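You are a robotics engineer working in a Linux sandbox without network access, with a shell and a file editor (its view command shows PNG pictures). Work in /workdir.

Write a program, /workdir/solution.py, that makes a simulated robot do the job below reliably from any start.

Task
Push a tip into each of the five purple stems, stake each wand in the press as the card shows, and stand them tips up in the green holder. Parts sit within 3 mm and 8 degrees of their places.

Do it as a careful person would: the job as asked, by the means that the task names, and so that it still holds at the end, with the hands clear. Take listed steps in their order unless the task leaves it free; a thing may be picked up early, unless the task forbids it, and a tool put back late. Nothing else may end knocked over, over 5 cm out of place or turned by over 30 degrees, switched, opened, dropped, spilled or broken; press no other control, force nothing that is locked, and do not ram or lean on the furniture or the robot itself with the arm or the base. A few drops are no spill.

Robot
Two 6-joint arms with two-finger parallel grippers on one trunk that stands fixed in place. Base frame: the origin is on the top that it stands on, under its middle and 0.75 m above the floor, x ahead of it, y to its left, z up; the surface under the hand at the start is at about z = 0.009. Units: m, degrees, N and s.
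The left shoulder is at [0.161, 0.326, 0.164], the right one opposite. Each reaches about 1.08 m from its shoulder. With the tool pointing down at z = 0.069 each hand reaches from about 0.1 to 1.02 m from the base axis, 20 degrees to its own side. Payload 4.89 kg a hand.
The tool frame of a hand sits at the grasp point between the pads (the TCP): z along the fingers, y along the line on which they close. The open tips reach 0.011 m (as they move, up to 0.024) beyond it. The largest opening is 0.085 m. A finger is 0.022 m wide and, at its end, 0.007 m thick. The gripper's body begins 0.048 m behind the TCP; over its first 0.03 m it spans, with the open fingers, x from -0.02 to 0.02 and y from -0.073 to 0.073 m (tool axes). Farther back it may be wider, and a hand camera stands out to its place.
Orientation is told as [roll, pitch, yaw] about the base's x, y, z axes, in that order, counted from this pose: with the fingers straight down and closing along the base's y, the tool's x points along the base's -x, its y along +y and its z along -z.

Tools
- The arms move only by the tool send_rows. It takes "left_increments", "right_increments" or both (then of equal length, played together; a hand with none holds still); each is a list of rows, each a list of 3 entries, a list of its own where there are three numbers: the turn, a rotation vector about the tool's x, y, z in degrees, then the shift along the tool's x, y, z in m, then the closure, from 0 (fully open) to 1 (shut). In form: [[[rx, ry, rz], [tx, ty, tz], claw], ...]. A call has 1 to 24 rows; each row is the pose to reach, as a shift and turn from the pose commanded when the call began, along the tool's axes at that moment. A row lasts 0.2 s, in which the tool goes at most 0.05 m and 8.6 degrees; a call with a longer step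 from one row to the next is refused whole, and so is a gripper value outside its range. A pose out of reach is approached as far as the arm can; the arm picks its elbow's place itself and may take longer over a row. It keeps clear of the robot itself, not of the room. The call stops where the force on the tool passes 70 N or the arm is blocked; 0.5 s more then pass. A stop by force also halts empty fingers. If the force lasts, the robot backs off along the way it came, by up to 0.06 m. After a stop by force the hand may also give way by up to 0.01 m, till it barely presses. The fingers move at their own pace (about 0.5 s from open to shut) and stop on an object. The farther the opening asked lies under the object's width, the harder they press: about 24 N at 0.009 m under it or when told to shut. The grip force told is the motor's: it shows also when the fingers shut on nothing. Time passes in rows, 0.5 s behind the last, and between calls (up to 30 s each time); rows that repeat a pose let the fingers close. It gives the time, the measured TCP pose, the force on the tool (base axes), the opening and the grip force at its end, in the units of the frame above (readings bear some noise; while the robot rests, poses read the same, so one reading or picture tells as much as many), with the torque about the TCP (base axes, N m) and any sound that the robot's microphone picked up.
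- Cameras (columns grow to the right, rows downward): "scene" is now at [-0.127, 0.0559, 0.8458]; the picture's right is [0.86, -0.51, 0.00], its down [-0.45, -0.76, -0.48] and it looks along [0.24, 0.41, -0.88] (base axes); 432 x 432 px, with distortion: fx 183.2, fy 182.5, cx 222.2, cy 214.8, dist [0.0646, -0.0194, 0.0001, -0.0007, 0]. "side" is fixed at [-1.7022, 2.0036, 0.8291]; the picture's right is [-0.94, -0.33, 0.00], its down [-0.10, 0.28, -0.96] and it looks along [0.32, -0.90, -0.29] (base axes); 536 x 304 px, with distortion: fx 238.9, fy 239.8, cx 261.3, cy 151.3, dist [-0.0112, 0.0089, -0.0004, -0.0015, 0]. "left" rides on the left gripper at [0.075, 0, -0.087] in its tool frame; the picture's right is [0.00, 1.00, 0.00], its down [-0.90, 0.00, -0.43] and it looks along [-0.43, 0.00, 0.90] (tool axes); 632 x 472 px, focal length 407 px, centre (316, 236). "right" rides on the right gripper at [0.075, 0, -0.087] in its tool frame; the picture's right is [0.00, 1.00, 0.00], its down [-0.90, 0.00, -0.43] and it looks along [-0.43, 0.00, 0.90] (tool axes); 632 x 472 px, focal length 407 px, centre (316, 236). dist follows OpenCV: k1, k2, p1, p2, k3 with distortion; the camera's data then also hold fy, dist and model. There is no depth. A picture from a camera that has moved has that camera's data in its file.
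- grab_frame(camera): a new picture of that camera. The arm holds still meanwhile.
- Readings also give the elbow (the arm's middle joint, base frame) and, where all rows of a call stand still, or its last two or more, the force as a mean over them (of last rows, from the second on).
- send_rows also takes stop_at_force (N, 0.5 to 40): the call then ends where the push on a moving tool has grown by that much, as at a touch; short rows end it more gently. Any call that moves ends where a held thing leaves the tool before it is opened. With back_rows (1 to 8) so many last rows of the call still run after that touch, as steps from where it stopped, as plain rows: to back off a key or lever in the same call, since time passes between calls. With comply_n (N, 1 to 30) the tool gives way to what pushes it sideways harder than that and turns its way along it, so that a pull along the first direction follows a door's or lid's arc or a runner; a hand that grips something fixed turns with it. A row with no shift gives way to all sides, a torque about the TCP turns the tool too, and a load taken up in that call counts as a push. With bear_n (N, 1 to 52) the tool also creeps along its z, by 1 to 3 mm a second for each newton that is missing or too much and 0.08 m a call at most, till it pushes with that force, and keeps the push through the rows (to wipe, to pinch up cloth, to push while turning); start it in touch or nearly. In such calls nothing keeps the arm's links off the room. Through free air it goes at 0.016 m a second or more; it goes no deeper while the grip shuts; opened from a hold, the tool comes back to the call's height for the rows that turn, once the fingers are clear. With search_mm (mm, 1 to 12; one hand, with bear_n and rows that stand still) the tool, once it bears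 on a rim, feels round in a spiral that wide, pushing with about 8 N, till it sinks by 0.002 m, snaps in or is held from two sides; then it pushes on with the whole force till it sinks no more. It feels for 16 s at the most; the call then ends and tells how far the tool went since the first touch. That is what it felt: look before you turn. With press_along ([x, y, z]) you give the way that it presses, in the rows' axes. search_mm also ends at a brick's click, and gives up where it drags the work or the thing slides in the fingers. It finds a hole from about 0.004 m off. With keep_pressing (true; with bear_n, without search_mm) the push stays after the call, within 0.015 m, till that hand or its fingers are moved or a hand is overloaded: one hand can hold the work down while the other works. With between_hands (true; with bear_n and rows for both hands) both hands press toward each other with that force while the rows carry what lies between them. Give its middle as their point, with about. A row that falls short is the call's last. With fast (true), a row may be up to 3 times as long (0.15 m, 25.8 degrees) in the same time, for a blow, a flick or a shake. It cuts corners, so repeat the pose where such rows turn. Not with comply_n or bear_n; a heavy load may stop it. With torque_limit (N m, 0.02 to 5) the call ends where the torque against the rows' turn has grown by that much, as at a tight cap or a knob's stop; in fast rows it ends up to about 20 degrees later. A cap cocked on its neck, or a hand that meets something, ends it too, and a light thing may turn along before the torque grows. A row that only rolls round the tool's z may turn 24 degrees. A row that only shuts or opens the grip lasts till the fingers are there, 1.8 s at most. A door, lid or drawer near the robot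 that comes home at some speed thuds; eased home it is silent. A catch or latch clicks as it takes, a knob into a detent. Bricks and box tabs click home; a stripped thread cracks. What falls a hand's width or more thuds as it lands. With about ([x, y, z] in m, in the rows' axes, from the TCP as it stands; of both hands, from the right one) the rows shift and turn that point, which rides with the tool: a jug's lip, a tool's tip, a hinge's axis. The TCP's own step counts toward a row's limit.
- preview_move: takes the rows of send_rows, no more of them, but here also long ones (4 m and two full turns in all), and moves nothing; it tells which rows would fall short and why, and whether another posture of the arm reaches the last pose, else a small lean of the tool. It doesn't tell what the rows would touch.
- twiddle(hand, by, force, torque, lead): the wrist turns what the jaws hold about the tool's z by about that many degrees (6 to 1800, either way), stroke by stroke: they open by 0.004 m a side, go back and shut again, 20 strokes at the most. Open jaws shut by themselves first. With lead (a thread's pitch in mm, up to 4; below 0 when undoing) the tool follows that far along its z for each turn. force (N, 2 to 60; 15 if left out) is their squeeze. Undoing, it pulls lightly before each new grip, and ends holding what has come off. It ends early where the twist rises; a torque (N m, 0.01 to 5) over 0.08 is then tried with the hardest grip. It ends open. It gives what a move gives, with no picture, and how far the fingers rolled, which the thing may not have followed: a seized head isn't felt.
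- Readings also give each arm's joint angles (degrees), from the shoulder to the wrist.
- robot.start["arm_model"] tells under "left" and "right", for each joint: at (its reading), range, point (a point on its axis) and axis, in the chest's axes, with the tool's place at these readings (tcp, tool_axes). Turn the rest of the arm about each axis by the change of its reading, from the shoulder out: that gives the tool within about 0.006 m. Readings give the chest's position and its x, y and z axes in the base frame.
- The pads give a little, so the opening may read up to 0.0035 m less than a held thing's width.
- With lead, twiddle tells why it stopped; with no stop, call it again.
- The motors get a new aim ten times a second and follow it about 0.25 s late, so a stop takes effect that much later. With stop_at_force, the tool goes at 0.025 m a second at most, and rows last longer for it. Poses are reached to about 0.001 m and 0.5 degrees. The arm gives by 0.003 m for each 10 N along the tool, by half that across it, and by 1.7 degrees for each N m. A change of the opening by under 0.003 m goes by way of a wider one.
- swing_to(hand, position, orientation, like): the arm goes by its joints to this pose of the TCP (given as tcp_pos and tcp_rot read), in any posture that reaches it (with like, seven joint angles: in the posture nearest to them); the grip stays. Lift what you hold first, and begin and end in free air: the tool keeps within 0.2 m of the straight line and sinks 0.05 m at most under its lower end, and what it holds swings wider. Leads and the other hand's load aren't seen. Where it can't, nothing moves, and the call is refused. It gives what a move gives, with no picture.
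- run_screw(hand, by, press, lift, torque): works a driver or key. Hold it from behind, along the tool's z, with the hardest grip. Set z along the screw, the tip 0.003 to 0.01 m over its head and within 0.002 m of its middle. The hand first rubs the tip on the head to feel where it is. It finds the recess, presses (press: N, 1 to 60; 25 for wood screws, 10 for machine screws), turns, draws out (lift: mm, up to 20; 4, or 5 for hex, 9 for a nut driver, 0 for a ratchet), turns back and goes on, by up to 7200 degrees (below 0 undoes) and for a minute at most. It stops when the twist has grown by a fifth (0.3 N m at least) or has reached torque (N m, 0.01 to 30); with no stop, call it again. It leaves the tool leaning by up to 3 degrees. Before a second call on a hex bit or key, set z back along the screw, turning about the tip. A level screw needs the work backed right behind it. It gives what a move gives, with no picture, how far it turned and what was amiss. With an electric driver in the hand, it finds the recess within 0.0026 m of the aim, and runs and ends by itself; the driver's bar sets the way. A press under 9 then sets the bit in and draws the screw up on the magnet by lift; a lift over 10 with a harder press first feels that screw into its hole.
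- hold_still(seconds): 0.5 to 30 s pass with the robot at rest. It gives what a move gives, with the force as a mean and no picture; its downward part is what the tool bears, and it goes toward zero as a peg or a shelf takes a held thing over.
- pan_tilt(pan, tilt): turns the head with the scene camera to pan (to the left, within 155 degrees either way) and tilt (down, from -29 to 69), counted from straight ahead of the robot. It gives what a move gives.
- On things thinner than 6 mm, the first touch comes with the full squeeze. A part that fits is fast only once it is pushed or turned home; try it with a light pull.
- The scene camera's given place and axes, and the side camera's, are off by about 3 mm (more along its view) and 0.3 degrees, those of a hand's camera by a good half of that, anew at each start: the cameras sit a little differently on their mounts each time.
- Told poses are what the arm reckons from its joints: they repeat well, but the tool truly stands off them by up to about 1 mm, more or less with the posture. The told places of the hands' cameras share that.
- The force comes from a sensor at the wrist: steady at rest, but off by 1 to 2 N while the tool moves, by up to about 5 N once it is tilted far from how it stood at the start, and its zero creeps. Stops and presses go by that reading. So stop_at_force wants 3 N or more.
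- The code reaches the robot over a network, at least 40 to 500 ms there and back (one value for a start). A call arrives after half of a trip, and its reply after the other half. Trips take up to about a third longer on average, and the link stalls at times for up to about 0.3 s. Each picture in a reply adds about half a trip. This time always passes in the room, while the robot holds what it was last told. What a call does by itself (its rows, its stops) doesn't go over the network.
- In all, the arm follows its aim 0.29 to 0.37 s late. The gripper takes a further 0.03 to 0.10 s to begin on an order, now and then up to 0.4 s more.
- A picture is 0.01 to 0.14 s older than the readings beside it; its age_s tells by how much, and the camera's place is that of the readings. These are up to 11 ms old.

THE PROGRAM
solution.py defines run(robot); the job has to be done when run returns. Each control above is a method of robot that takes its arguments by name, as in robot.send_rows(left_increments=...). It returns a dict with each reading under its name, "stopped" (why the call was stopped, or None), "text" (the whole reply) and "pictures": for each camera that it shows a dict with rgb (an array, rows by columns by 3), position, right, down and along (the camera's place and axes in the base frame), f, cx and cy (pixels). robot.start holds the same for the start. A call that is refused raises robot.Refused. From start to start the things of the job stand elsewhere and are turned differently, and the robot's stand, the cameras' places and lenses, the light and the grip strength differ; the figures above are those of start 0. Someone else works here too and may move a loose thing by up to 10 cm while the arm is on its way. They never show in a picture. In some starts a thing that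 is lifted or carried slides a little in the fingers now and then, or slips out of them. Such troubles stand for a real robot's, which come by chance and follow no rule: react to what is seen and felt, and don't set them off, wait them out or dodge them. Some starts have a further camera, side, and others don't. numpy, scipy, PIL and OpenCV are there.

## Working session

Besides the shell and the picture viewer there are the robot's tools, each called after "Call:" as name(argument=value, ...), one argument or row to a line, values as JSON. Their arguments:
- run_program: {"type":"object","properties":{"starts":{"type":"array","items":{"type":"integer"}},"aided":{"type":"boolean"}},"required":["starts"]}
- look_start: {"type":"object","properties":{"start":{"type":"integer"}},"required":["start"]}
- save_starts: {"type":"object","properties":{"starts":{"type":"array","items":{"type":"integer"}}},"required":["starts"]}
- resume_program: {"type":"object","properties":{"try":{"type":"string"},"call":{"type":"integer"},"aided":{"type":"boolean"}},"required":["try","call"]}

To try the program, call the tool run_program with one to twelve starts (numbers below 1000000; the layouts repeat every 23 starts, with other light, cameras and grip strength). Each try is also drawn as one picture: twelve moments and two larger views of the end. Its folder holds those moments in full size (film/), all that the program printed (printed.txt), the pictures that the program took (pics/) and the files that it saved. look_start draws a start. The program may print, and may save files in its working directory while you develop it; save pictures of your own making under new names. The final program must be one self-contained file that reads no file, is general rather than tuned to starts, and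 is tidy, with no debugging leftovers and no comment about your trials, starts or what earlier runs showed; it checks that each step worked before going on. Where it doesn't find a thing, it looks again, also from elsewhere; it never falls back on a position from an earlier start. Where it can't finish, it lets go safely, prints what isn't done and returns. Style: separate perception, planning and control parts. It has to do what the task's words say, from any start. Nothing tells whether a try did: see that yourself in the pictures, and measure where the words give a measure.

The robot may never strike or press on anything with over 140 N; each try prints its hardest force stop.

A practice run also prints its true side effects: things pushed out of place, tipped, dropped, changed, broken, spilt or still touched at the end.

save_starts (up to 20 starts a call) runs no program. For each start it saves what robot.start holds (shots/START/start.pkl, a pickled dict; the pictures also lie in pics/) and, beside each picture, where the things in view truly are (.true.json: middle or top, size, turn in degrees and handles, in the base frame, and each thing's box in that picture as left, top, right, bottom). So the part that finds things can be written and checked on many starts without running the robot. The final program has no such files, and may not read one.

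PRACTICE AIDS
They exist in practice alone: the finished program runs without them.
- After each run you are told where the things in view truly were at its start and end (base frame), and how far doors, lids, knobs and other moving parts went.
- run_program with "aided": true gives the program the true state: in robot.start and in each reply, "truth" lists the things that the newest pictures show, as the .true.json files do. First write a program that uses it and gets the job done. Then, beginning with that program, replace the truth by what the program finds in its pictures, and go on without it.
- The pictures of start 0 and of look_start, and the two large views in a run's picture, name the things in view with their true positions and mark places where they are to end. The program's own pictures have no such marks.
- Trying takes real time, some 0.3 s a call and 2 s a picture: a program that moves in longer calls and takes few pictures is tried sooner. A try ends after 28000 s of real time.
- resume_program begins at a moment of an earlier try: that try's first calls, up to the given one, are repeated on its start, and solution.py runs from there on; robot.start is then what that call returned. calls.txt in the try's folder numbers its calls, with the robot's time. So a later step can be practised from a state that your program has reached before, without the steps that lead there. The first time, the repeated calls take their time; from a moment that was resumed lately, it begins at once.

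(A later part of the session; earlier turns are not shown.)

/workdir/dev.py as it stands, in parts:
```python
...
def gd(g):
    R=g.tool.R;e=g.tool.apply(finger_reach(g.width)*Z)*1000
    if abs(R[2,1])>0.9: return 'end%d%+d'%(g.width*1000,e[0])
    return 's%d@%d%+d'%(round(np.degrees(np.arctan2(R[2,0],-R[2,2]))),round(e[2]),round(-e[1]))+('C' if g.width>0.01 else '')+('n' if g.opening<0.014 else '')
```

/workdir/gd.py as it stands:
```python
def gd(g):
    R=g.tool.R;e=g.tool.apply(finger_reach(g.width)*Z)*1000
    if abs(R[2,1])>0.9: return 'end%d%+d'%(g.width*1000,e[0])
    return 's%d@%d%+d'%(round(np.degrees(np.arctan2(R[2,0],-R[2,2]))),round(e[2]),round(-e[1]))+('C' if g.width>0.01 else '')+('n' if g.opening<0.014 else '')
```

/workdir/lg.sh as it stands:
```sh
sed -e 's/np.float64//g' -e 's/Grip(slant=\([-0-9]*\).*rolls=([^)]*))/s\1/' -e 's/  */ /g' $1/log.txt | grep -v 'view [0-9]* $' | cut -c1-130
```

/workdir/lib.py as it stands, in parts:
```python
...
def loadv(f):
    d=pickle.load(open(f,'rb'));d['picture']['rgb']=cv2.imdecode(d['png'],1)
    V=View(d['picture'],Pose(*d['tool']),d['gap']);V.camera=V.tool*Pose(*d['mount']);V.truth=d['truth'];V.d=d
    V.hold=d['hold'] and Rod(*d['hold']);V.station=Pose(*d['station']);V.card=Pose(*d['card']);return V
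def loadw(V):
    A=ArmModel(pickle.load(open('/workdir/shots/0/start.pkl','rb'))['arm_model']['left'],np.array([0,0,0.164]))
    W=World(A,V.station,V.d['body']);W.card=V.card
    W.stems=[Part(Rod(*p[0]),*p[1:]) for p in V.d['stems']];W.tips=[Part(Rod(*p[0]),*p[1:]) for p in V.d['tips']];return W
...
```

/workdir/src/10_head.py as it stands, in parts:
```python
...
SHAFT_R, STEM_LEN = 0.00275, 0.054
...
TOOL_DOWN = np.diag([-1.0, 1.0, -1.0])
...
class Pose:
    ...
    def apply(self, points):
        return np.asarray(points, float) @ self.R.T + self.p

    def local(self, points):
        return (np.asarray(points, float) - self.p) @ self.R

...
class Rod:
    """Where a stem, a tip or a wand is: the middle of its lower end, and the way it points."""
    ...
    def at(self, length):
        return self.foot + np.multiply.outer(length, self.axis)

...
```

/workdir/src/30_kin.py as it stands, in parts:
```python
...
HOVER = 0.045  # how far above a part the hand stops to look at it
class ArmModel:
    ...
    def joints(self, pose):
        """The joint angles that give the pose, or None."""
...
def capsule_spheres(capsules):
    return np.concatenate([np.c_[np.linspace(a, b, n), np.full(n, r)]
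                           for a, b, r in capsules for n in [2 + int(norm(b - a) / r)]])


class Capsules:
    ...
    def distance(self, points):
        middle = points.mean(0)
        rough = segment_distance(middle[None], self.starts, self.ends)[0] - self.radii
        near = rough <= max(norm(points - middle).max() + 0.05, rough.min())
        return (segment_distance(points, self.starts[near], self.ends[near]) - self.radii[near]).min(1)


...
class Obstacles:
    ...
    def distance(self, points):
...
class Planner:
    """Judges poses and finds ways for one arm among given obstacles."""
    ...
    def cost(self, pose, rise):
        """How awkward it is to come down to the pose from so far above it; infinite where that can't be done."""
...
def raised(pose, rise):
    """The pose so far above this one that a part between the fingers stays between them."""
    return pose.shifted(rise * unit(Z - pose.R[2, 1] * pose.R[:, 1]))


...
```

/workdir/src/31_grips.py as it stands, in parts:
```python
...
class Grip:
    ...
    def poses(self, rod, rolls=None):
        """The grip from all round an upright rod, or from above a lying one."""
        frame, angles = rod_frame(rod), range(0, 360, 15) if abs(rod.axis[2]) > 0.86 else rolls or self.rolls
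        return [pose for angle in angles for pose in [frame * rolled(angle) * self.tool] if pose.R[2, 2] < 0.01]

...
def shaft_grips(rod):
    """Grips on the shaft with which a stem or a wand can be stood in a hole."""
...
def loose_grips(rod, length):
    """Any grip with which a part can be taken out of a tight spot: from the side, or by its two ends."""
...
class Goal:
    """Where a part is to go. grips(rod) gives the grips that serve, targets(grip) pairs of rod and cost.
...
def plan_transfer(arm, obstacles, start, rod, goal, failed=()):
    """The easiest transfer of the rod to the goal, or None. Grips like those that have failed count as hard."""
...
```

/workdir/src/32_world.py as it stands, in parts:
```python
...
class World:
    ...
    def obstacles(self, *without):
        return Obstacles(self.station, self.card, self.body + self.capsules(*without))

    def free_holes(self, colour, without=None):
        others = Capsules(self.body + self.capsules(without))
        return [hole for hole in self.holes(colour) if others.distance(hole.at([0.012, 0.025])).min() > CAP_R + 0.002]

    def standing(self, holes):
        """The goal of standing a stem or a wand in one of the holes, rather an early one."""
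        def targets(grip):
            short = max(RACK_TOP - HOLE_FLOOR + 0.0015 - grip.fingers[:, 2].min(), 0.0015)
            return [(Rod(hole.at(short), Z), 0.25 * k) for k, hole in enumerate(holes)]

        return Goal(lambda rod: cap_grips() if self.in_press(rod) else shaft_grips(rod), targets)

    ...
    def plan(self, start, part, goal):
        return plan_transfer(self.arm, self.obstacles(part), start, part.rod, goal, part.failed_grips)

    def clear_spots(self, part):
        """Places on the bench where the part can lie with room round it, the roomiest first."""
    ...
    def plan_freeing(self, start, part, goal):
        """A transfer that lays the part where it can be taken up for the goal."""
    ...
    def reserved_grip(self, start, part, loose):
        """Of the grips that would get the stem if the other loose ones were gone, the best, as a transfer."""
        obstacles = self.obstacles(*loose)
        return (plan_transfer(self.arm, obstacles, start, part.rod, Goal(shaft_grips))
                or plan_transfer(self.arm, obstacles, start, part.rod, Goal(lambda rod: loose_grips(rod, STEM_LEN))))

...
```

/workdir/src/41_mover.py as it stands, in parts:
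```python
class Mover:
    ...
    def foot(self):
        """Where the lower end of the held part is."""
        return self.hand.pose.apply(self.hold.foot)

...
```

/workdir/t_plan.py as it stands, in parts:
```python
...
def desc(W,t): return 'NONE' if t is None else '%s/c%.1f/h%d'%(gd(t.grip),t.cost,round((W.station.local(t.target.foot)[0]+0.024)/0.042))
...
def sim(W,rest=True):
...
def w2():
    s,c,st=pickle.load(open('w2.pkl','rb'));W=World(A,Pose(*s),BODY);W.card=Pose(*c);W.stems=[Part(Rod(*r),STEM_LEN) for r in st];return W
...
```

```bash
cd /workdir; cat src/20_view.py src/22_parts.py
```

```text
# ======================================================================
# Perception
# ======================================================================

class View:
    """One picture and where it was taken from; for the hand's camera also the tool's pose and opening."""

    OPPONENTS = {"purple": (0.45, -1, 0.55), "yellow": (0.5, 0.5, -1), "green": (-0.6, 1, -0.4)}

    def __init__(self, picture, tool=None, gap=FULL_GAP):
        self.rgb = np.asarray(picture["rgb"])
        self.size = np.array(self.rgb.shape[1::-1])
        axes = np.c_[picture["right"], picture["down"], picture["along"]]
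        self.camera = Pose(np.array(picture["position"], float), Rotation.from_matrix(axes).as_matrix())
        self.focal = np.array([picture["f"], picture.get("fy", picture["f"])])
        self.centre = np.array([picture["cx"], picture["cy"]]) - 0.5
        self.distortion = np.array(picture.get("dist", np.zeros(5)), float)
        self.tool, self.gap = tool, gap
        pixels = self.rgb[::4, ::4].reshape(-1, 3).astype(np.float32) + 1
        pale = pixels[(pixels.min(1) > 0.6 * pixels.max(1)) & (pixels.min(1) > 50) & (pixels.max(1) < 250)]
        self.gains = np.median(pale[:, 1:2] / pale, axis=0) if len(pale) else np.ones(3, np.float32)

    def from_tool(self):
        """The same view in the tool's frame."""
        view = copy.copy(self)
        view.tool, view.camera = Pose.of(np.zeros(6)), self.tool.inverse() * self.camera
        return view

    def balanced(self):
        return cv2.GaussianBlur(self.rgb * self.gains, (0, 0), 0.7)

    def strength(self, colour):
        """How much of the colour each pixel has, on a scale that mixes evenly across an edge."""
        if colour == "white":
            return self.balanced().min(-1)
        return self.balanced() @ np.float32(self.OPPONENTS[colour])

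    def mask(self, colour):
        red, green, blue = np.moveaxis(self.balanced(), -1, 0)
        lead, share = {"purple": (np.minimum(1.6 * (red - green), blue - green), 0.028),
                       "yellow": (np.minimum(red, green) - blue, 0.16),
                       "green": (green - np.maximum(red, blue), 0.08),
                       "red": (red - green - 1.5 * np.abs(green - blue), 0.05)}[colour]
        return lead > share * (red + green + blue) + 3.5

    def pixels(self, seen):
        """Where points given in the camera's frame lie in a picture without distortion."""
        return self.centre + self.focal * seen[..., :2] / np.maximum(seen[..., 2:], 1e-3)

    def project(self, points):
        return self.pixels(self.camera.local(points))

    def rays(self, pixels):
        flat = ((np.asarray(pixels, float) - self.centre) / self.focal).reshape(-1, 1, 2)
        flat = cv2.undistortPoints(flat, np.eye(3), self.distortion)[:, 0]
        return unit(np.c_[flat, np.ones(len(flat))] @ self.camera.R.T)

    def on_level(self, pixels, height):
        rays = self.rays(pixels)
        return self.camera.p + rays * ((height - self.camera.p[2]) / np.minimum(rays[:, 2:], -1e-3))


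def blobs(mask, least):
    """The pixels (column, row) of each patch that has at least so many."""
    labels, _ = ndimage.label(mask)
    patches = [np.argwhere(labels[box] == k)[:, ::-1] + (box[1].start, box[0].start)
               for k, box in enumerate(ndimage.find_objects(labels), 1)]
    return [patch for patch in patches if len(patch) >= least]


def sight_station(views):
    """The station's rough pose from the longest green and yellow bars on the bench, or None."""
    bars = {}
    for view, colour in itertools.product(views, ("green", "yellow")):
        for patch in blobs(ndimage.binary_closing(view.mask(colour), iterations=2), 40):
            points = view.on_level(patch, 0.7 * RACK_TOP)
            along = np.linalg.eigh(np.cov(points.T))[1][:, -1]
            along *= np.sign(along[0])
            axes = np.c_[along, np.cross(Z, along), Z]
            low, high = np.percentile(points @ axes, [1, 99], axis=0)
            length, width = (high - low)[:2]
            if 0.10 < length < 0.25 and 0.02 < width < min(0.065, length / 2.5) and norm(points[0]) < 1.2:
                bars.setdefault(colour, []).append((abs(length - np.ptp(RACK_X)), axes @ (low + high) / 2, along))
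    best = {colour: min(found, key=lambda bar: bar[0]) for colour, found in bars.items()}
    if not best:
        return None
    colour = min(best, key=lambda name: best[name][0])
    _, middle, along = best[colour]
    if len(best) == 2 and max(bar[0] for bar in best.values()) < 0.02:
        along = unit(np.cross(best["yellow"][1] - best["green"][1], Z))
    axes = np.c_[along, np.cross(Z, along), Z]
    return Pose((middle - axes @ (np.mean(RACK_X), RACK_Y[colour], 0)) * (1, 1, 0), axes)


STEM_SOLIDS = [np.r_[drum(CAP_R - 0.0007, 0, CAP_LEN), drum(CAP_R, 0.0007, CAP_LEN)],
               drum(SHAFT_R, CAP_LEN, STEM_LEN - 0.0003)]
STEM_CORE = np.r_[drum(0.7 * CAP_R, 0.003, CAP_LEN - 0.002)[::6], np.outer(np.linspace(0.027, 0.051, 12), Z)]
STEM_ENDS = np.array([0, STEM_LEN])


def directions(count):
    """Unit vectors spread evenly over the sphere."""
    heights = np.linspace(-1, 1, count)
    return np.array([np.sqrt(1 - z * z) * heading(137.508 * k) + z * Z for k, z in enumerate(heights)])


def nudged(rod, values):
    """The rod shifted, and turned about a point near its middle."""
    pivot = rod.at(0.02)
    return Rod(rod.foot - pivot, rod.axis).moved(Pose.of(values).shifted(pivot))


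def fit_stem(views, rod, spread, shown, reaches=(8, 4, 2.5, 2)):
    """The stem near this rod, and its fit."""
    fit = fit_outline(views, "purple", STEM_SOLIDS,
                      lambda values, view: view.camera.inverse() * rod_frame(nudged(rod, values)), spread, reaches, shown)
    return nudged(rod, fit.values), fit


def uncovered(rod, tipped):
    """Tells which points of a stem are not down in a rack's hole, in the shade at its foot or behind its tip."""
    floor = RACK_TOP + 0.002 if rod.lean < 45 and rod.foot[2] > HOLE_FLOOR / 2 else 0.002
    top = STEM_LEN - 0.001 if tipped else np.inf
    return lambda points: (rod_frame(rod).apply(points)[:, 2] > floor) & (points[:, 2] < top)


def crossing(origins, rays):
    """The point nearest to all rays, and how far it is from the farthest."""
    flat = np.eye(3) - rays[:, :, None] * rays[:, None, :]
    point = np.linalg.solve(flat.sum(0) + 1e-9 * np.eye(3), np.einsum("kij,kj->i", flat, origins))
    return point, norm(np.einsum("kij,kj->ki", flat, point - origins)).max()


class Shadow:
    """What is purple in a view, leaving out the drawings on the card."""

    def __init__(self, view, card):
        self.view = view
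        mask = ndimage.binary_closing(view.mask("purple"), iterations=2)
        for patch in blobs(ndimage.binary_fill_holes(mask) & ~mask, 1):
            mask[patch[:, 1], patch[:, 0]] = np.median(view.rgb[patch[:, 1], patch[:, 0]]) < 50
        self.mask = mask.astype(np.float32)
        self.open = np.zeros(mask.shape, np.uint8)
        self.open[2:-2, 2:-2] = 1
        self.hide(view.tool, gripper_solids(view.gap))
        self.hide(card, [np.array([(share * CARD_RISE[0], y, share * CARD_RISE[1])
                                   for share in np.linspace(0.25, 1, 12)
                                   for y in np.linspace(-CARD_HALF, CARD_HALF, 20)])])

    def hide(self, pose, solids):
        for solid in solids:
            seen = self.view.camera.local(pose.apply(solid))
            pixels = self.view.pixels(seen[seen[:, 2] > 0.01])
            if len(pixels) > 2:
                cv2.fillConvexPoly(self.open, cv2.convexHull(np.round(pixels).astype(np.int32)), 0)

    def caps(self):
        """For each thick spot, the ray to it and how far off it would be if it were a cap."""
        depth = cv2.GaussianBlur(ndimage.distance_transform_edt(self.mask), (0, 0), 1.5)
        spots = np.argwhere((depth > 4) & (depth == ndimage.maximum_filter(depth, 11)))
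        return [(self.view.rays(spot[::-1])[0], CAP_R * self.view.focal[0] / (depth[tuple(spot)] + 1)) for spot in spots]

    def votes(self, points):
        """For each point 1 on purple, -1 off it and 0 out of sight."""
        pixels = self.view.project(points)
        return (2 * sample(self.mask, pixels) - 1) * sample(self.open, pixels)

    def vote(self, rod):
        return self.votes(rod_frame(rod).apply(STEM_CORE)).mean()


def guess_stems(shadows):
    """Rods where two views agree on a cap, each pointing the way that is most purple."""
    caps = [(shadow.view.camera.p, *cap) for shadow in shadows for cap in shadow.caps()]
    ways = directions(700)
    for pair in itertools.combinations(caps, 2):
        origins, rays, ranges = (np.array(part) for part in zip(*pair))
        if norm(origins[0] - origins[1]) < 0.03:
            continue
        middle, miss = crossing(origins, rays)
        sizes = norm(middle - origins) / ranges
        if miss < 0.003 and 0 < middle[2] < 0.12 and sizes.min() > 0.55 and sizes.max() < 1.7:
            shafts = middle + ways[:, None] * np.linspace(0.014, 0.041, 10)[:, None]
            scores = sum(shadow.votes(shafts).mean(1) for shadow in shadows)
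            axis = ways[np.argmax(np.where(shafts[:, -1, 2] > -0.002, scores, -np.inf))]
            yield Rod(middle - CAP_LEN / 2 * axis, axis)


def parallax(views, point):
    """The widest angle between the lines of sight to the point."""
    return max((angle_between(point - a.camera.p, point - b.camera.p) for a in views for b in views), default=0)


def resting_poses(rod):
    """Poses with the cap near this rod's in which a stem stands or lies flat on the bench, the plate or a rack."""
    cap = rod.at(CAP_LEN / 2)
    for level, (axis, height) in itertools.product(LEVELS, ((Z, CAP_LEN / 2), (unit(rod.axis * (1, 1, 0)), CAP_R))):
        if abs(cap[2] - level - height) < 0.007 and angle_between(axis, rod.axis) < 50:
            yield Rod(np.r_[cap[:2], level + height] - CAP_LEN / 2 * axis, axis)


def likeliest_stem(views, guess, tipped):
    """The stem near the guess that fits the views best, rather one at rest than a leaning one; and its support."""
    rod, _ = fit_stem(views, guess, (0.003,) * 3 + (10,) * 3, uncovered(guess, tipped), (8, 4))
    rod, fit = fit_stem(views, rod, (0.003,) * 3 + (10,) * 3, uncovered(rod, tipped), (6, 3, 2))
    results = [(rod, fit.support() - 0.06)]
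    for resting in resting_poses(rod):
        resting, fit = fit_stem(views, resting, (0.003, 0.003, 0.0003, 0, 0, 5), uncovered(resting, tipped), (8, 5, 3, 2))
        results.append((resting, fit.support()))
    return max(results, key=lambda result: result[1])


def find_stems(views, card, tipped):
    """Every stem that at least two of the views show, however it stands or lies."""
    shadows = [Shadow(view, card) for view in views]

    def votes(rod):
        return np.array([shadow.vote(rod) for shadow in shadows])

    def showing(rod, least):
        return list(itertools.compress(views, votes(rod) > least))

    stems = []
    for guess in sorted(guess_stems(shadows), key=lambda rod: -np.maximum(votes(rod), 0).sum()):
        if len(showing(guess, 0.1)) < 2:
            continue
        rod, support = likeliest_stem(showing(guess, 0), guess, tipped)
        log("   stem?", rod.foot.round(4), rod.axis.round(2), round(support, 2), votes(rod).round(1))  # dev
        if support > (0.48 if votes(rod).sum() > 1 else 0.7) and parallax(showing(rod, 0.2), rod.foot) > 15:
            stems.append(rod)
            for shadow in shadows:
                shadow.hide(rod_frame(rod), STEM_SOLIDS)
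    return stems


def refit_stem(view, rod, tipped):
    """The stem as this one view shows it, if it is still within a few millimetres of the rod; else None."""
    sight = unit(rod.at(CAP_LEN) - view.camera.p)
    sideways = unit(np.cross(sight, Z))
    ways = np.array([sideways, np.cross(sideways, sight if sight[2] > -0.45 else Z)])

    def moved(values):
        return nudged(rod, np.r_[values[:2] @ ways, values[2] * Z])

    fit = fit_outline([view], "purple", STEM_SOLIDS, lambda values, _: view.camera.inverse() * rod_frame(moved(values)),
                      (0.001, 0.001, 2), (9, 6, 4, 2.5, 2), uncovered(rod, tipped))
    supports = fit.support(), fit.support(CAP_LEN + 0.001, unseen=1), fit.support(STEM_LEN - 0.001, unseen=1)
    log("   refit", ((moved(fit.values).foot - rod.foot) * 1000).round(2), np.round(supports, 2), len(fit.points))  # dev
    return moved(fit.values) if supports[0] > 0.68 and min(supports) > 0.35 and len(fit.points) > 20 else None


def fit_held_stem(view, hold, tipped):
    """How the stem sits in the tool's frame, and whether it has slid from where it was gripped."""
    view = view.from_tool()
    around = view.project(hold.foot) + lattice(range(-45, 46, 5), range(-45, 46, 5))
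    mirroring = sample(view.mask("green").astype(np.float32), around).mean() > 0.02
    low, high = CAP_LEN / 2 if mirroring else -np.inf, STEM_LEN - 0.001 * tipped

    def fitted(rod, slide, twist):
        def purple(points):
            x, y, z = np.abs(rod_frame(rod).apply(points)).T
            lit = (x > PAD_HALF + 0.001) | (y < view.gap / 2 - 0.003) | (z > finger_reach(view.gap) + 0.001)
            return lit & (low < points[:, 2]) & (points[:, 2] < high)

        found, fit = fit_stem([view], rod, (slide, 0.0005, slide, 0.3, twist, 0.3), purple, (5, 3, 2))
        return found, fit.error() + 15 * norm(found.foot - hold.foot), len(fit.points)

    unmoved, error, count = fitted(hold, 0.0003, 0.3)
    log("   count", count)  # dev
    if count < 20:
        return hold, False
    slides = lattice(np.arange(-0.009, 0.007, 0.003), (0, 0.006, 0.012), (0, -15, 15)) if error > 1.5 else ()
    slid, least, _ = min((fitted(nudged(hold, (x, 0, z, 0, twist, 0)), 0.002, 3) for x, z, twist in slides),
                         key=lambda result: result[1], default=(hold, error, count))
    log("   held", round(error, 2), round(least, 2), ((slid.foot - hold.foot) * 1000).round(1), round(angle_between(slid.axis, hold.axis), 1))  # dev
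    if least < min(1.5, error - 0.9) and max(norm(slid.at(STEM_ENDS) - hold.at(STEM_ENDS))) > 0.003:
        return slid, True
    return (unmoved if error < 1.5 else hold), False


TIP_PROFILE = [(0.0021, SHANK_LEN), (0.0026, 0.011), (HEAD_R, 0.015), (0.0023, 0.021), (0.0012, TIP_LEN - 0.0004)]
TIP_SOLIDS = [drum(SHANK_R, 0.0002, SHANK_LEN), np.concatenate([drum(radius, z, z) for radius, z in TIP_PROFILE])]


def fit_tip(views, rod, spread, floor=-1.0, reaches=(4, 2.5, 2)):
    fit = fit_outline(views, "white", TIP_SOLIDS,
                      lambda values, view: view.camera.inverse() * rod_frame(nudged(rod, values)),
                      spread, reaches, lambda points: rod_frame(rod).apply(points)[:, 2] > floor)
    return nudged(rod, fit.values), fit


def streaks(view):
    """For each small bright streak, the rays to its two ends."""
    white = view.strength("white")
    above = cv2.morphologyEx(white, cv2.MORPH_TOPHAT, cv2.getStructuringElement(cv2.MORPH_ELLIPSE, (15, 15)))
    peak = cv2.dilate(above, np.ones((7, 7)))
    found = []
    for patch in blobs((above > 0.1 * white + 4) & (above > 0.45 * peak), 25):
        spreads, ways = np.linalg.eigh(np.cov(patch.T))
        along = (patch - patch.mean(0)) @ ways[:, 1]
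        if spreads[1] > 4 * spreads[0] > 2 and np.ptp(along) < 80:
            found.append(view.rays(patch.mean(0) + np.outer([along.min(), along.max()], ways[:, 1])))
    return found


def guess_tips(views):
    """Rods where two views agree on a bright streak of a tip's length."""
    sights = [(view.camera.p, streaks(view)) for view in views]
    for (first, some), (second, others) in itertools.combinations(sights, 2):
        for one, other, order in itertools.product(some, others, (1, -1)):
            if abs(unit(np.cross(one.sum(0), other.sum(0))) @ (first - second)) > 0.003:
                continue
            ends, misses = zip(*(crossing(np.array([first, second]), np.array(rays)) for rays in zip(one, other[::order])))
            middle, axis = np.mean(ends, axis=0), unit(ends[1] - ends[0])
            if max(misses) < 0.003 and 0.019 < norm(ends[1] - ends[0]) < 0.032 and -0.002 < middle[2] < 0.09:
                yield Rod(middle - TIP_LEN / 2 * axis, axis)


def bright_width(views, rod, lengths):
    """How wide the bright streak along the rod is at these lengths."""
    widths = []
    for view in views:
        points = rod.at(np.asarray(lengths))
        pixels = view.project(points)
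        metre = 1000 * (view.project(points + 0.001 * unit(np.cross(rod.axis, points - view.camera.p))) - pixels)
        edges = [find_edges(view.strength("white"), pixels + side * 0.0016 * metre, side * unit(metre), 3)[0] for side in (1, -1)]
        widths += list((0.0032 + sum(edges) / norm(metre))[in_sight(view, pixels)])
    return np.median(widths) if widths else np.inf


def shank_first(views, rod):
    """The rod or its reverse, whichever has the thinner end at its foot."""
    rods = (rod, Rod(rod.at(TIP_LEN), -rod.axis))
    log("   ends", [round(1000 * bright_width(views, rod, np.linspace(0.003, 0.005, 5)), 2) for rod in rods])  # dev
    return min(rods, key=lambda rod: bright_width(views, rod, np.linspace(0.003, 0.005, 5)))


def settled_tip(views, rod):
    """The tip laid flat, if it lies on the bench, the press's plate or a rack."""
    middle, axis = rod.at(TIP_LEN / 2), unit(rod.axis * (1, 1, 0))
    for level in HEAD_R + np.array(LEVELS):
        if abs(rod.axis[2]) < 0.17 and abs(middle[2] - level) < 0.002:
            flat = Rod(np.r_[middle[:2], level] - TIP_LEN / 2 * axis, axis)
            return fit_tip(views, flat, (0.001, 0.001, 0, 0, 0, 3))[0]
    return rod


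def find_tips(views, known):
    """Every loose tip that at least two of the views show, away from the known capsules."""
    tips, taken = [], list(known)
    for guess in guess_tips(views):
        if Capsules(taken).distance(guess.at([TIP_LEN / 2]))[0] < 0.001:
            continue
        rod, fit = fit_tip(views, guess, (0.002,) * 3 + (8,) * 3)
        if fit.support() > 0.7:
            rod, fit = fit_tip(views, shank_first(views, rod), (0.001,) * 3 + (4,) * 3)
            log("   tip?", rod.at(0.014).round(4), rod.axis.round(2), round(fit.support(), 2))  # dev
            taken += part_capsules(rod, TIP_LEN)
            tips += [settled_tip(views, rod)] if fit.support() > 0.8 else []
    return tips


def find_card(views, station):
    """The card's pose from the red line along its foot, or None."""
    usual = station * Pose(np.r_[CARD_FOOT, 0], np.eye(3))
    pixels = [(view, np.argwhere(view.mask("red"))[:, ::-1]) for view in views]
    points = usual.local(np.concatenate([np.zeros((0, 3))] + [
        view.on_level(some, CARD_LINE[2]) for view, some in pixels if len(some)]))
    points = points[(np.abs(points[:, 0]) < 0.12) & (np.abs(points[:, 1]) < CARD_HALF + 0.1)]
    if len(points) < 100:
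        return None
    bands = []
    for angle in np.arange(-30, 30.1, 0.5):
        counts, edges = np.histogram(points @ heading(angle), np.arange(-0.2, 0.2, 0.001))
        counts = ndimage.gaussian_filter1d(counts.astype(float), 2)
        bands.append((counts.max(), angle, edges[np.argmax(counts)]))
    _, angle, far = max(bands)
    spans = np.sort(points[np.abs(points @ heading(angle) - far) < 0.004] @ heading(angle + 90))
    line = max(np.split(spans, np.nonzero(np.diff(spans) > 0.015)[0] + 1), key=len)
    if np.ptp(line) < 0.08:
        return None
    end = spans[spans < line[0] + 2 * CARD_LINE[1]][-3]
    return usual * level_pose((0, 0, 0, angle)) * Pose(np.r_[far - CARD_LINE[0], end - CARD_LINE[1], 0], np.eye(3))
```

```bash
cd /workdir; cat > a.py <<'E'
from t_plan import *
W=w2();print([ (p.rod.foot.round(4),p.rod.axis.round(2)) for p in W.stems])
t=time.time();print(sim(W,False),time.time()-t)
W=loadw(loadv('runs/039_start2/v021.pkl'));print([ (p.rod.foot.round(4),p.rod.axis.round(2)) for p in W.stems])
print(sim(W,False))
E
python3 a.py; ./lg.sh runs/039_start2 | grep -n -e PRINT -e pick | head -30
```

```text
[(array([0.2887, 0.2968, 0.0086]), array([0.95, 0.32, 0.01])), (array([0.3299, 0.2847, 0.0003]), array([-0.,  0.,  1.])), (array([0.2668, 0.4539, 0.0006]), array([-0.01, -0.01,  1.  ])), (array([0.3585, 0.4653, 0.009 ]), array([0.03, 1.  , 0.01])), (array([0.1799, 0.3445, 0.009 ]), array([-0.95, -0.3 ,  0.  ]))]
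s-45@36-1/c0.6/h4 s-15@36+1/c0.6/h0 s0@36+0/c0.5/h2 s-55@36+0/c1.3/h3 NONE [-0.07   0.275  0.009][-0.95 -0.3   0.  ] 26s 26.41589641571045
[(array([0.2889, 0.2968, 0.009 ]), array([0.95, 0.31, 0.  ])), (array([0.33  , 0.2848, 0.0004]), array([0., 0., 1.])), (array([0.3588, 0.4653, 0.0091]), array([0.03, 1.  , 0.  ])), (array([0.267 , 0.454 , 0.0003]), array([0., 0., 1.])), (array([0.1798, 0.3444, 0.0087]), array([-0.95, -0.3 ,  0.  ]))]
s-45@36-1/c0.7/h4 s-15@36+1/c0.6/h0 s0@36+0/c0.5/h2 s-55@36+0/c1.3/h3 NONE [-0.07   0.275  0.009][-0.95 -0.3   0.  ] 22s
8: 50.8 pick [0.109 0.396 0.009] [0.03 1. 0. ] s-45@36-1 -> [0.144 0.285 0.012] 0.67
35: 125.8 pick [0.017 0.384 0. ] [0. 0. 1.] s-15@36+1 -> [-0.024 0.285 0.012] 0.59
44: 158.0 pick [0.08 0.215 0. ] [0. 0. 1.] s0@36+0 -> [0.06 0.285 0.012] 0.54
54: 185.9 pick [0.039 0.227 0.009] [0.95 0.31 0. ] s-55@36+0 -> [0.102 0.285 0.012] 1.31
72: 234.3 PRINT Setback: no grip reaches a stem.
76: 251.8 PRINT Setback: no grip reaches a stem.
80: 265.8 PRINT Setback: no grip reaches a stem.
84: 283.9 PRINT Setback: no grip reaches a stem.
88: 306.0 PRINT Setback: no grip reaches a stem.
92: 327.4 PRINT Setback: no grip reaches a stem.
96: 336.2 PRINT Setback: no grip reaches a stem.
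100: 349.8 pick [-0.024 0.355 0.014] [0. 0. 1.] s-20@15+1 -> [-0.025 0.285 0.059] 0.85
113: 393.6 pick [0.06 0.355 0.014] [0. 0. 1.] s-10@14+0 -> [0.06 0.286 0.059] 0.32
125: 430.6 pick [0.102 0.355 0.014] [0. 0. 1.] s0@13+0 -> [0.102 0.285 0.06 ] 0.12
136: 465.3 pick [0.144 0.355 0.014] [0. 0. 1.] s0@13+0 -> [0.143 0.286 0.059] 0.06
148: 502.4 pick [0.144 0.285 0.011] [0. 0. 1.] s65@20+3C -> [-0.053 0.015 0.047] 1.36
164: 555.1 pick [-0.052 0.013 0.046] [1. 0.03 0. ] s60@20+4C -> [-0.024 -0.285 0.012] 1.11
174: 586.9 pick [0.101 0.285 0.012] [0. 0. 1.] s65@20+3C -> [-0.053 0.015 0.047] 1.1
190: 639.7 pick [-0.052 0.018 0.046] [ 1. -0.03 0. ] s60@20+4C -> [ 0.018 -0.285 0.012] 1.13
200: 673.0 pick [0.06 0.285 0.011] [0. 0. 1.] s65@20+3C -> [-0.053 0.015 0.047] 1.53
217: 727.5 pick [-0.052 0.014 0.046] [1. 0.01 0. ] s55@15+1C -> [ 0.06 -0.285 0.015] 1.59
227: 760.0 pick [-0.025 0.285 0.011] [0. 0. 1.] s60@20+4C -> [-0.053 0.015 0.047] 1.53
244: 813.9 pick [-0.052 0.013 0.046] [1. 0.03 0. ] s50@14+0C -> [ 0.102 -0.285 0.016] 1.61
249: 833.2 PRINT Setback: the part has slid in the fingers.
252: 872.5 pick [-0.13 0.06 0. ] [0. 0. 1.] s0@36+0 -> [ 0.102 -0.285 0.012] 0.17
261: 912.7 PRINT Not done: of five stems, 1 lack a tip, 1 aren't staked and 1 don't stand in the green holder.
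```

View /workdir/runs/039_start2/film.png

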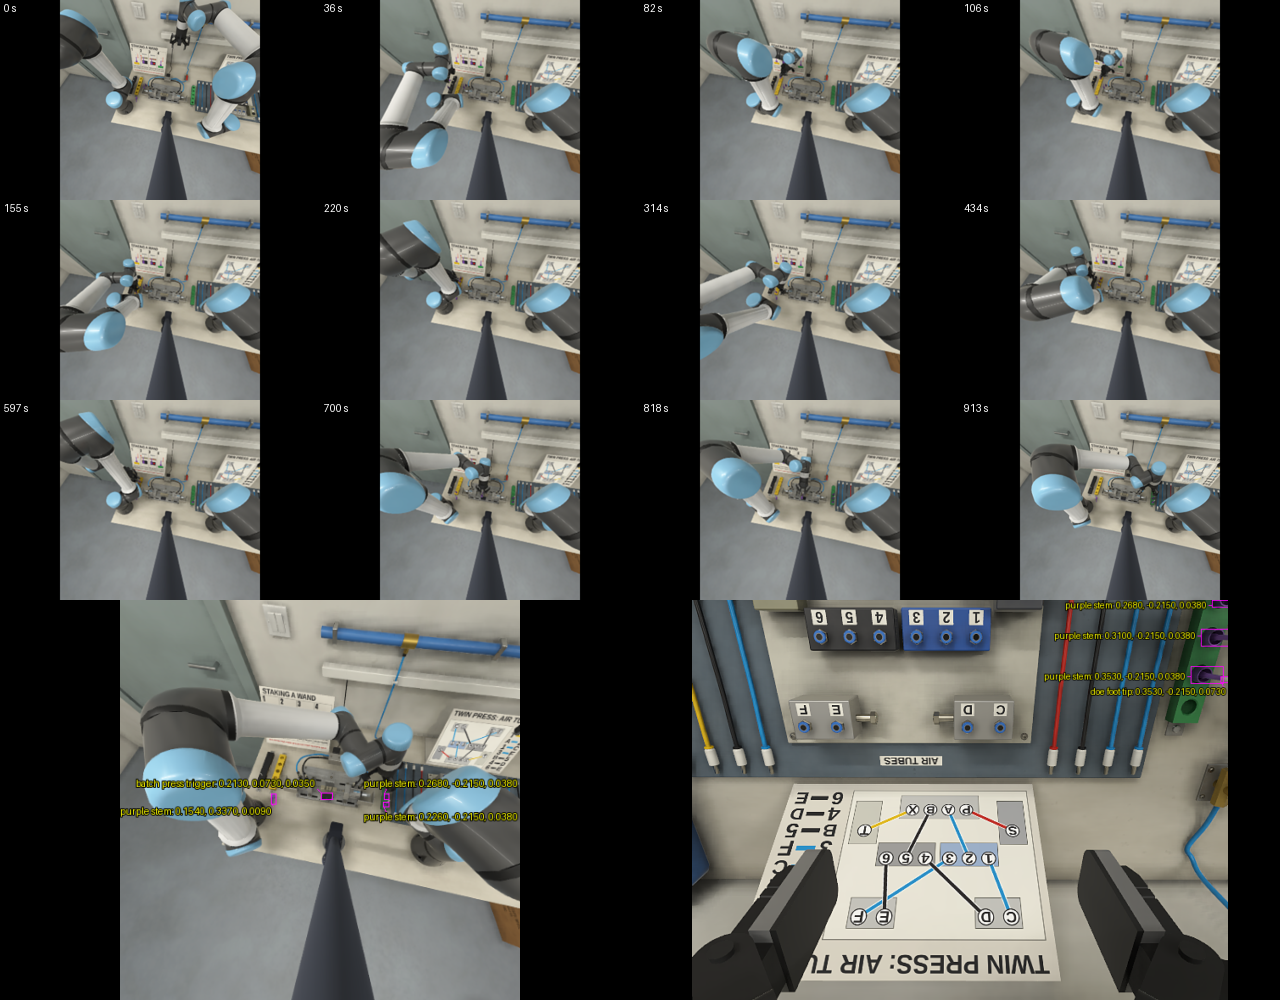

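```bash
cd /workdir; cat > a.py <<'E'
from t_plan import *
W=loadw(loadv('runs/039_start2/v021.pkl'));p=W.stems[4];cur=Pose(np.array([0.35,0.6,0.3]),TOOL_DOWN)
r=W.reserved_grip(cur,p,W.stems);print(desc(W,r))
ob=W.obstacles(*W.stems)
def detail(P,pose):
    q=P.arm.joints(pose)
    if q is None: return None
    body, radii = pose.apply(P.body[:, :3]), P.body[:, 3]
    fingers, links = pose.apply(P.fingers), P.arm.links(q);limb=capsule_spheres(links[3:])
    return np.array([P.obstacles.distance(fingers).min(),(P.obstacles.distance(body) - radii).min()-0.003,(P.obstacles.distance(limb[:, :3]) - limb[:, 3]).min() - P.ARM_MARGIN,(Capsules(links[3:5]).distance(body) - radii).min() - P.ARM_MARGIN,(Capsules(links[:3]).distance(body) - radii).min() - P.guard,Capsules(links[:3]).distance(fingers).min() - P.guard])*1000,np.degrees(q)
res=[]
for g in loose_grips(p.rod,STEM_LEN)+shaft_grips(p.rod):
    P=Planner(A,ob,g.opening)
    for roll in g.rolls:
      for pose in g.poses(p.rod,[roll]):
        d=detail(P,pose)
        if d is not None:
            d2=detail(P,raised(pose,HOVER))
            res.append((d[0].min(),gd(g),roll,d[0].round(1),d[1].round(0),None if d2 is None else d2[0].round(1),P.cost(pose,HOVER)))
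res.sort(key=lambda r:-r[0])
print(len(res))
for r in res[:40]: print(*r[1:])
E
python3 a.py
```

```text
s145@17-5C/c2.7/h-1
6522
s140@10-5C 0 [ 4.7  4.1 49.9 92.2  3.6 16.5] [ 23.  -1. 147.  97.  94.  -3.] [ 33.2  21.  102.   92.2   9.2  16.5] 0.5108510226133429
s145@17-5C 0 [ 5.2  1.9 37.7 92.   9.4 12.5] [ 23.   4. 146.  95.  94.  -3.] [33.2 18.1 88.5 92.  13.3 12.5] 0.8719114343819441
s145@24-5C 0 [ 5.2  1.7 38.3 91.8  1.6  7.6] [ 23.   3. 147.  95.  94.  -3.] [33.3 16.1 86.8 91.8  5.8  7.6] inf
s140@12-3C 0 [ 3.3  2.5 48.3 92.1  1.4 15. ] [ 23.  -1. 148.  97.  94.  -3.] [33.2 19.5 99.5 92.1  6.3 15. ] inf
s145@9-5C 0 [ 2.4  1.  37.6 92.1 17.1 17.3] [ 22.   5. 145.  95.  94.  -3.] [33.2 20.1 90.5 92.1 20.8 17.3] inf
s145@19-4C 0 [ 3.5  0.6 36.2 91.9  7.  10.9] [ 23.   4. 147.  96.  94.  -3.] [33.2 16.7 86.4 91.9 10.4 10.9] inf
s145@12-4C 0 [ 2.6 -0.3 36.  92.  14.8 15.7] [ 22.   5. 145.  95.  94.  -3.] [33.2 18.8 78.4 92.  17.9 15.7] inf
s-90@34+2n -36 [-0.5  1.2 44.9 69.3 12.7  7.1] [ -30.  -13.  155.  113.  113. -126.] [28.   2.8 65.2 71.6 40.  31.4] inf
s90@34+2n -36 [-0.5  1.2 44.9 69.3 11.2  7.1] [-30. -13. 155. 113. 113.  54.] [28.   2.8 65.2 71.6 30.6 31.4] inf
s-90@42+2n -36 [-0.5  8.5 47.2 70.2  9.8  3.8] [ -32.  -14.  155.  113.  113. -125.] [35.7  9.1 70.3 72.5 37.5 28.8] inf
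s90@42+2n -36 [-0.5  8.9 47.2 70.2  9.5  3.8] [-32. -14. 155. 113. 113.  55.] [35.7  9.1 70.3 72.5 29.1 28.8] inf
s-90@50+2n -36 [-0.5  9.1 49.7 71.1  7.2  1.1] [ -33.  -14.  155.  112.  112. -123.] [35.9 15.4 75.7 73.3 35.4 26.3] inf
s90@50+2n -36 [-0.5 10.  49.7 71.1  7.2  1.1] [-33. -14. 155. 112. 112.  57.] [35.9 15.4 75.7 73.3 28.1 26.3] inf
s90@42+2n -36 [-0.5  8.9 47.2 70.2  9.5  3.8] [-32. -14. 155. 113. 113.  55.] [35.7  9.1 70.3 72.5 29.1 28.8] inf
s-90@42+2n -36 [-0.5  8.5 47.2 70.2  9.8  3.8] [ -32.  -14.  155.  113.  113. -125.] [35.7  9.1 70.3 72.5 37.5 28.8] inf
s145@27-4C 0 [ 3.5  0.3 37.  91.8 -0.7  6.1] [ 23.   3. 148.  96.  94.  -3.] [33.4 14.7 84.8 91.8  2.9  6.1] inf
s-95@42+1n -36 [-0.7  1.3 38.4 72.6 12.   4.7] [ -28.  -13.  154.  111.  111. -128.] [32.8  3.8 59.7 75.1 39.6 29.6] inf
s95@42+1n -36 [-0.7  1.3 38.4 72.6  7.8  4.7] [-28. -13. 154. 111. 111.  52.] [32.8  3.8 59.7 75.1 29.  29.6] inf
s-95@58+1n -36 [-0.7  2.6 47.  74.3  6.8 -0.5] [ -31.  -14.  154.  109.  109. -125.] [35.7 15.3 69.7 76.8 33.8 25.2] inf
s85@42+1n -36 [-0.7 13.6 53.  67.7  7.9  3.8] [-36. -14. 156. 114. 115.  58.] [35.7 15.2 82.1 69.7 30.8 28.7] inf
s-85@42+1n -36 [-0.7 16.4 53.  67.7  7.9  3.8] [ -36.  -14.  156.  114.  115. -122.] [35.7 15.2 82.1 69.7 36.2 28.7] inf
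s95@58+1n -36 [-0.7  6.8 47.  74.3  4.1 -0.5] [-31. -14. 154. 109. 109.  55.] [35.7 15.3 69.7 76.8 26.2 25.2] inf
s80@42+1n -36 [-0.9 16.8 59.8 65.   5.9  3.7] [-41. -14. 157. 116. 117.  62.] [35.5 21.2 89.6 66.8 33.1 28.6] inf
s-80@42+1n -36 [-0.9 16.8 59.8 65.   5.9  3.7] [ -41.  -14.  157.  116.  117. -118.] [35.5 21.2 89.6 66.8 34.8 28.6] inf
s100@58+1n -36 [-0.9  2.8 37.3 76.4  2.2  0.4] [-26. -13. 153. 107. 107.  52.] [35.5  9.3 58.3 79.3 25.9 26. ] inf
s75@42+0n -36 [-1.1 16.  67.6 62.2  3.8  3.7] [-46. -13. 157. 117. 119.  65.] [35.3 26.8 78.1 63.7 33.3 28.5] inf
s-75@42+0n -36 [-1.1 16.  67.6 62.2  3.8  3.7] [ -46.  -13.  157.  117.  119. -115.] [35.3 26.8 78.1 63.7 33.3 28.5] inf
s-95@50+2n -36 [-1.3  1.7 44.  73.4  8.8  1.6] [ -29.  -13.  154.  110.  110. -126.] [35.1  9.3 64.1 75.9 36.8 26.8] inf
s-85@50+2n -36 [-1.3 16.6 56.  68.6  5.5  0.7] [ -38.  -14.  156.  113.  114. -120.] [35.1 21.8 87.  70.6 33.9 25.9] inf
s85@50+2n -36 [-1.3 15.4 56.  68.6  5.5  0.7] [-38. -14. 156. 113. 114.  60.] [35.1 21.8 87.  70.6 29.9 25.9] inf
s95@50+2n -36 [-1.3  5.9 44.  73.4  5.6  1.6] [-29. -13. 154. 110. 110.  54.] [35.1  9.3 64.1 75.9 27.  26.8] inf
s-90@58+2n -36 [-0.5  9.9 52.6 72.   5.1 -1.3] [ -35.  -14.  155.  111.  111. -122.] [35.9 21.7 81.4 74.2 33.1 24.4] inf
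s90@58+2n -36 [-0.5 12.2 52.6 72.   5.1 -1.3] [-35. -14. 155. 111. 111.  58.] [35.9 21.7 81.4 74.2 27.4 24.4] inf
s140@12+1C 0 [-0.9 -1.4 44.4 92.1  1.8 14.9] [ 23.   0. 148.  99.  94.  -3.] [33.2 17.7 96.4 92.1  5.  14.9] inf
s105@58+0n -36 [-1.1 -1.6 25.5 78.4  1.6  1.2] [-22. -11. 152. 106. 106.  50.] [35.3  3.6 47.4 81.5 26.3 26.9] inf
s-85@42+3n -36 [-1.9 15.  52.  67.6  7.1  3. ] [ -36.  -14.  156.  115.  115. -122.] [34.5 14.8 81.3 69.6 35.3 27.9] inf
s85@42+3n -36 [-1.9 12.5 52.  67.6  7.1  3. ] [-36. -14. 156. 115. 115.  58.] [34.5 14.8 81.3 69.6 30.1 27.9] inf
s95@42+3n -36 [-1.9  1.6 38.  72.5  7.4  3.9] [-28. -13. 154. 111. 111.  52.] [33.1  3.3 58.9 75.1 28.2 28.8] inf
s-95@42+3n -36 [-1.9  1.1 38.  72.5 11.2  3.9] [ -28.  -13.  154.  111.  111. -128.] [33.1  3.3 58.9 75.1 38.6 28.8] inf
s-80@50+2n -36 [-2.  15.6 63.3 65.9  3.5  0.2] [ -43.  -14.  157.  115.  116. -117.] [34.4 28.2 91.8 67.6 32.2 25.5] inf
```

```bash
cd /workdir; cat > x.py <<'E'
exec(open('a.py').read().split('res=[]')[0])
t0=time.time()
goal=W.standing(W.free_holes('yellow',p))
print('all',desc(W,W.plan(cur,p,Goal(lambda rod: loose_grips(rod, STEM_LEN)))),time.time()-t0)
print('free',desc(W,W.plan_freeing(cur,p,goal)),time.time()-t0)
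spots=W.clear_spots(p);print(len(spots))
g=r.grip;P=Planner(A,W.obstacles(p),g.opening)
for name in ('s140@10-5C','s145@17-5C'):
  g=[g for g in loose_grips(p.rod,STEM_LEN) if gd(g)==name][0]
  c=[(min([P.cost(pose,HOVER) for pose in g.poses(s,[0])]),k) for k,s in enumerate(spots)]
  c.sort();print(name,[(round(a,2),k) for a,k in c[:10]])
  for a,k in c[:8]:
    s=spots[k];print(W.station.local(s.foot).round(3),s.axis.round(2),desc(W,plan_transfer(A,W.obstacles(p),cur,Rod(s.foot-0.001*Z,s.axis),goal)))
print(np.unique(np.array([W.station.local(s.at(0.015))[:2].round(3) for s in spots]),axis=0,return_counts=True))
E
python3 x.py
```

```text
s145@17-5C/c2.7/h-1
all s145@17-5C/c2.7/h-1 1.6388976573944092
free NONE 6.10511326789856
952
s140@10-5C [(np.float64(0.0), 5), (np.float64(0.0), 15), (np.float64(0.0), 25), (np.float64(0.0), 34), (np.float64(0.0), 41), (np.float64(0.0), 47), (np.float64(0.0), 632), (np.float64(0.0), 660), (np.float64(0.0), 670), (np.float64(0.0), 0)]
[-0.153  0.147  0.01 ] [-0.5   0.87  0.  ] NONE
[-0.153  0.127  0.01 ] [-0.5   0.87  0.  ] NONE
[-0.153  0.107  0.01 ] [-0.5   0.87  0.  ] NONE
[-0.153  0.087  0.01 ] [-0.5   0.87  0.  ] NONE
[-0.153  0.067  0.01 ] [-0.5   0.87  0.  ] NONE
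[-0.153  0.047  0.01 ] [-0.5   0.87  0.  ] NONE
[0.17  0.195 0.01 ] [-0. -1.  0.] NONE
[0.17  0.175 0.01 ] [-0. -1.  0.] NONE
s145@17-5C [(np.float64(0.0), 5), (np.float64(0.0), 15), (np.float64(0.0), 25), (np.float64(0.0), 34), (np.float64(0.0), 41), (np.float64(0.0), 47), (np.float64(0.0), 670), (np.float64(0.15), 632), (np.float64(0.18), 70), (np.float64(0.33), 0)]
[-0.153  0.147  0.01 ] [-0.5   0.87  0.  ] NONE
[-0.153  0.127  0.01 ] [-0.5   0.87  0.  ] NONE
[-0.153  0.107  0.01 ] [-0.5   0.87  0.  ] NONE
[-0.153  0.087  0.01 ] [-0.5   0.87  0.  ] NONE
[-0.153  0.067  0.01 ] [-0.5   0.87  0.  ] NONE
[-0.153  0.047  0.01 ] [-0.5   0.87  0.  ] NONE
[0.17  0.215 0.01 ] [-0. -1.  0.] NONE
[0.17  0.195 0.01 ] [-0. -1.  0.] NONE
(array([[-0.16, -0.24],
       [-0.16, -0.22],
       [-0.16, -0.2 ],
       [-0.16, -0.18],
       [-0.16, -0.16],
       [-0.16, -0.14],
       [-0.16, -0.12],
       [-0.16, -0.1 ],
       [-0.16, -0.08],
       [-0.16, -0.06],
       [-0.16, -0.04],
       [-0.16, -0.02],
       [-0.16, -0.  ],
       [-0.16,  0.02],
       [-0.16,  0.04],
       [-0.16,  0.06],
       [-0.16,  0.08],
       [-0.16,  0.1 ],
       [-0.16,  0.12],
       [-0.16,  0.14],
       [-0.16,  0.16],
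       [-0.13, -0.24],
       [-0.13, -0.22],
       [-0.13, -0.2 ],
       [-0.13, -0.18],
       [-0.13, -0.16],
       [-0.13, -0.14],
       [-0.13, -0.12],
       [-0.13, -0.1 ],
       [-0.13, -0.08],
       [-0.13, -0.06],
       [-0.13, -0.04],
       [-0.13, -0.02],
       [-0.13, -0.  ],
       [-0.13,  0.02],
       [-0.13,  0.04],
       [-0.13,  0.06],
       [-0.13,  0.08],
       [-0.13,  0.1 ],
       [-0.13,  0.12],
       [-0.13,  0.14],
       [-0.13,  0.16],
       [-0.13,  0.18],
       [-0.1 , -0.24],
       [-0.1 , -0.22],
       [-0.1 , -0.2 ],
       [-0.1 , -0.18],
       [-0.1 , -0.16],
       [-0.1 , -0.14],
       [-0.1 , -0.12],
       [-0.1 , -0.1 ],
       [-0.1 , -0.08],
       [-0.1 , -0.06],
       [-0.1 , -0.04],
       [-0.1 , -0.02],
       [-0.1 , -0.  ],
       [-0.1 ,  0.02],
       [-0.1 ,  0.04],
       [-0.1 ,  0.06],
       [-0.1 ,  0.08],
       [-0.1 ,  0.1 ],
       [-0.1 ,  0.12],
       [-0.1 ,  0.14],
       [-0.1 ,  0.16],
       [-0.1 ,  0.18],
       [-0.07, -0.24],
       [-0.07, -0.22],
       [-0.07, -0.2 ],
       [-0.07,  0.2 ],
       [ 0.05, -0.24],
       [ 0.05, -0.22],
       [ 0.05, -0.2 ],
       [ 0.05, -0.18],
       [ 0.05,  0.18],
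       [ 0.08, -0.24],
       [ 0.08, -0.22],
       [ 0.08, -0.2 ],
       [ 0.08, -0.18],
       [ 0.08,  0.18],
       [ 0.11, -0.24],
       [ 0.11, -0.22],
       [ 0.11, -0.2 ],
       [ 0.11, -0.18],
       [ 0.11,  0.18],
       [ 0.11,  0.2 ],
       [ 0.14, -0.24],
       [ 0.14, -0.22],
       [ 0.14, -0.2 ],
       [ 0.14, -0.18],
       [ 0.14,  0.18],
       [ 0.14,  0.2 ],
       [ 0.14,  0.22],
       [ 0.14,  0.24],
       [ 0.17, -0.24],
       [ 0.17, -0.22],
       [ 0.17, -0.2 ],
       [ 0.17, -0.18],
       [ 0.17, -0.16],
       [ 0.17, -0.14],
       [ 0.17,  0.12],
       [ 0.17,  0.14],
       [ 0.17,  0.16],
       [ 0.17,  0.18],
       [ 0.17,  0.2 ],
       [ 0.17,  0.22],
       [ 0.17,  0.24],
       [ 0.2 , -0.24],
       [ 0.2 ,  0.1 ],
       [ 0.2 ,  0.12],
       [ 0.2 ,  0.14],
       [ 0.2 ,  0.16],
       [ 0.2 ,  0.18],
       [ 0.2 ,  0.2 ],
       [ 0.2 ,  0.22],
       [ 0.2 ,  0.24],
       [ 0.2 ,  0.26],
       [ 0.2 ,  0.28],
       [ 0.2 ,  0.3 ],
       [ 0.2 ,  0.32],
       [ 0.2 ,  0.34]]), array([12, 12, 12, 12, 12, 10,  9,  6,  5,  5,  6,  9, 10, 12, 12, 12, 12, 12, 12, 12, 12, 12, 12, 12, 12, 12, 12, 12, 12, 11, 11, 12, 12, 12, 12, 12, 12, 12, 12, 12,
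       12, 12, 12, 11, 10,  9,  9,  9,  9,  9,  9,  9,  9,  9,  9,  9,  9,  9,  9,  9,  9,  9,  9,  9,  9,  3,  2,  1,  1,  1,  3,  3,  1,  1,  2,  8,  9,  2,  2,  2,
        9,  9,  2,  2,  1,  2,  9, 10,  5,  5,  8,  6,  1,  4,  5,  3,  3,  4,  4,  4,  8, 10, 11, 12, 10,  4,  3,  2,  6,  8,  9,  9,  9,  8,  7,  6,  4,  3,  4,  3]))
```

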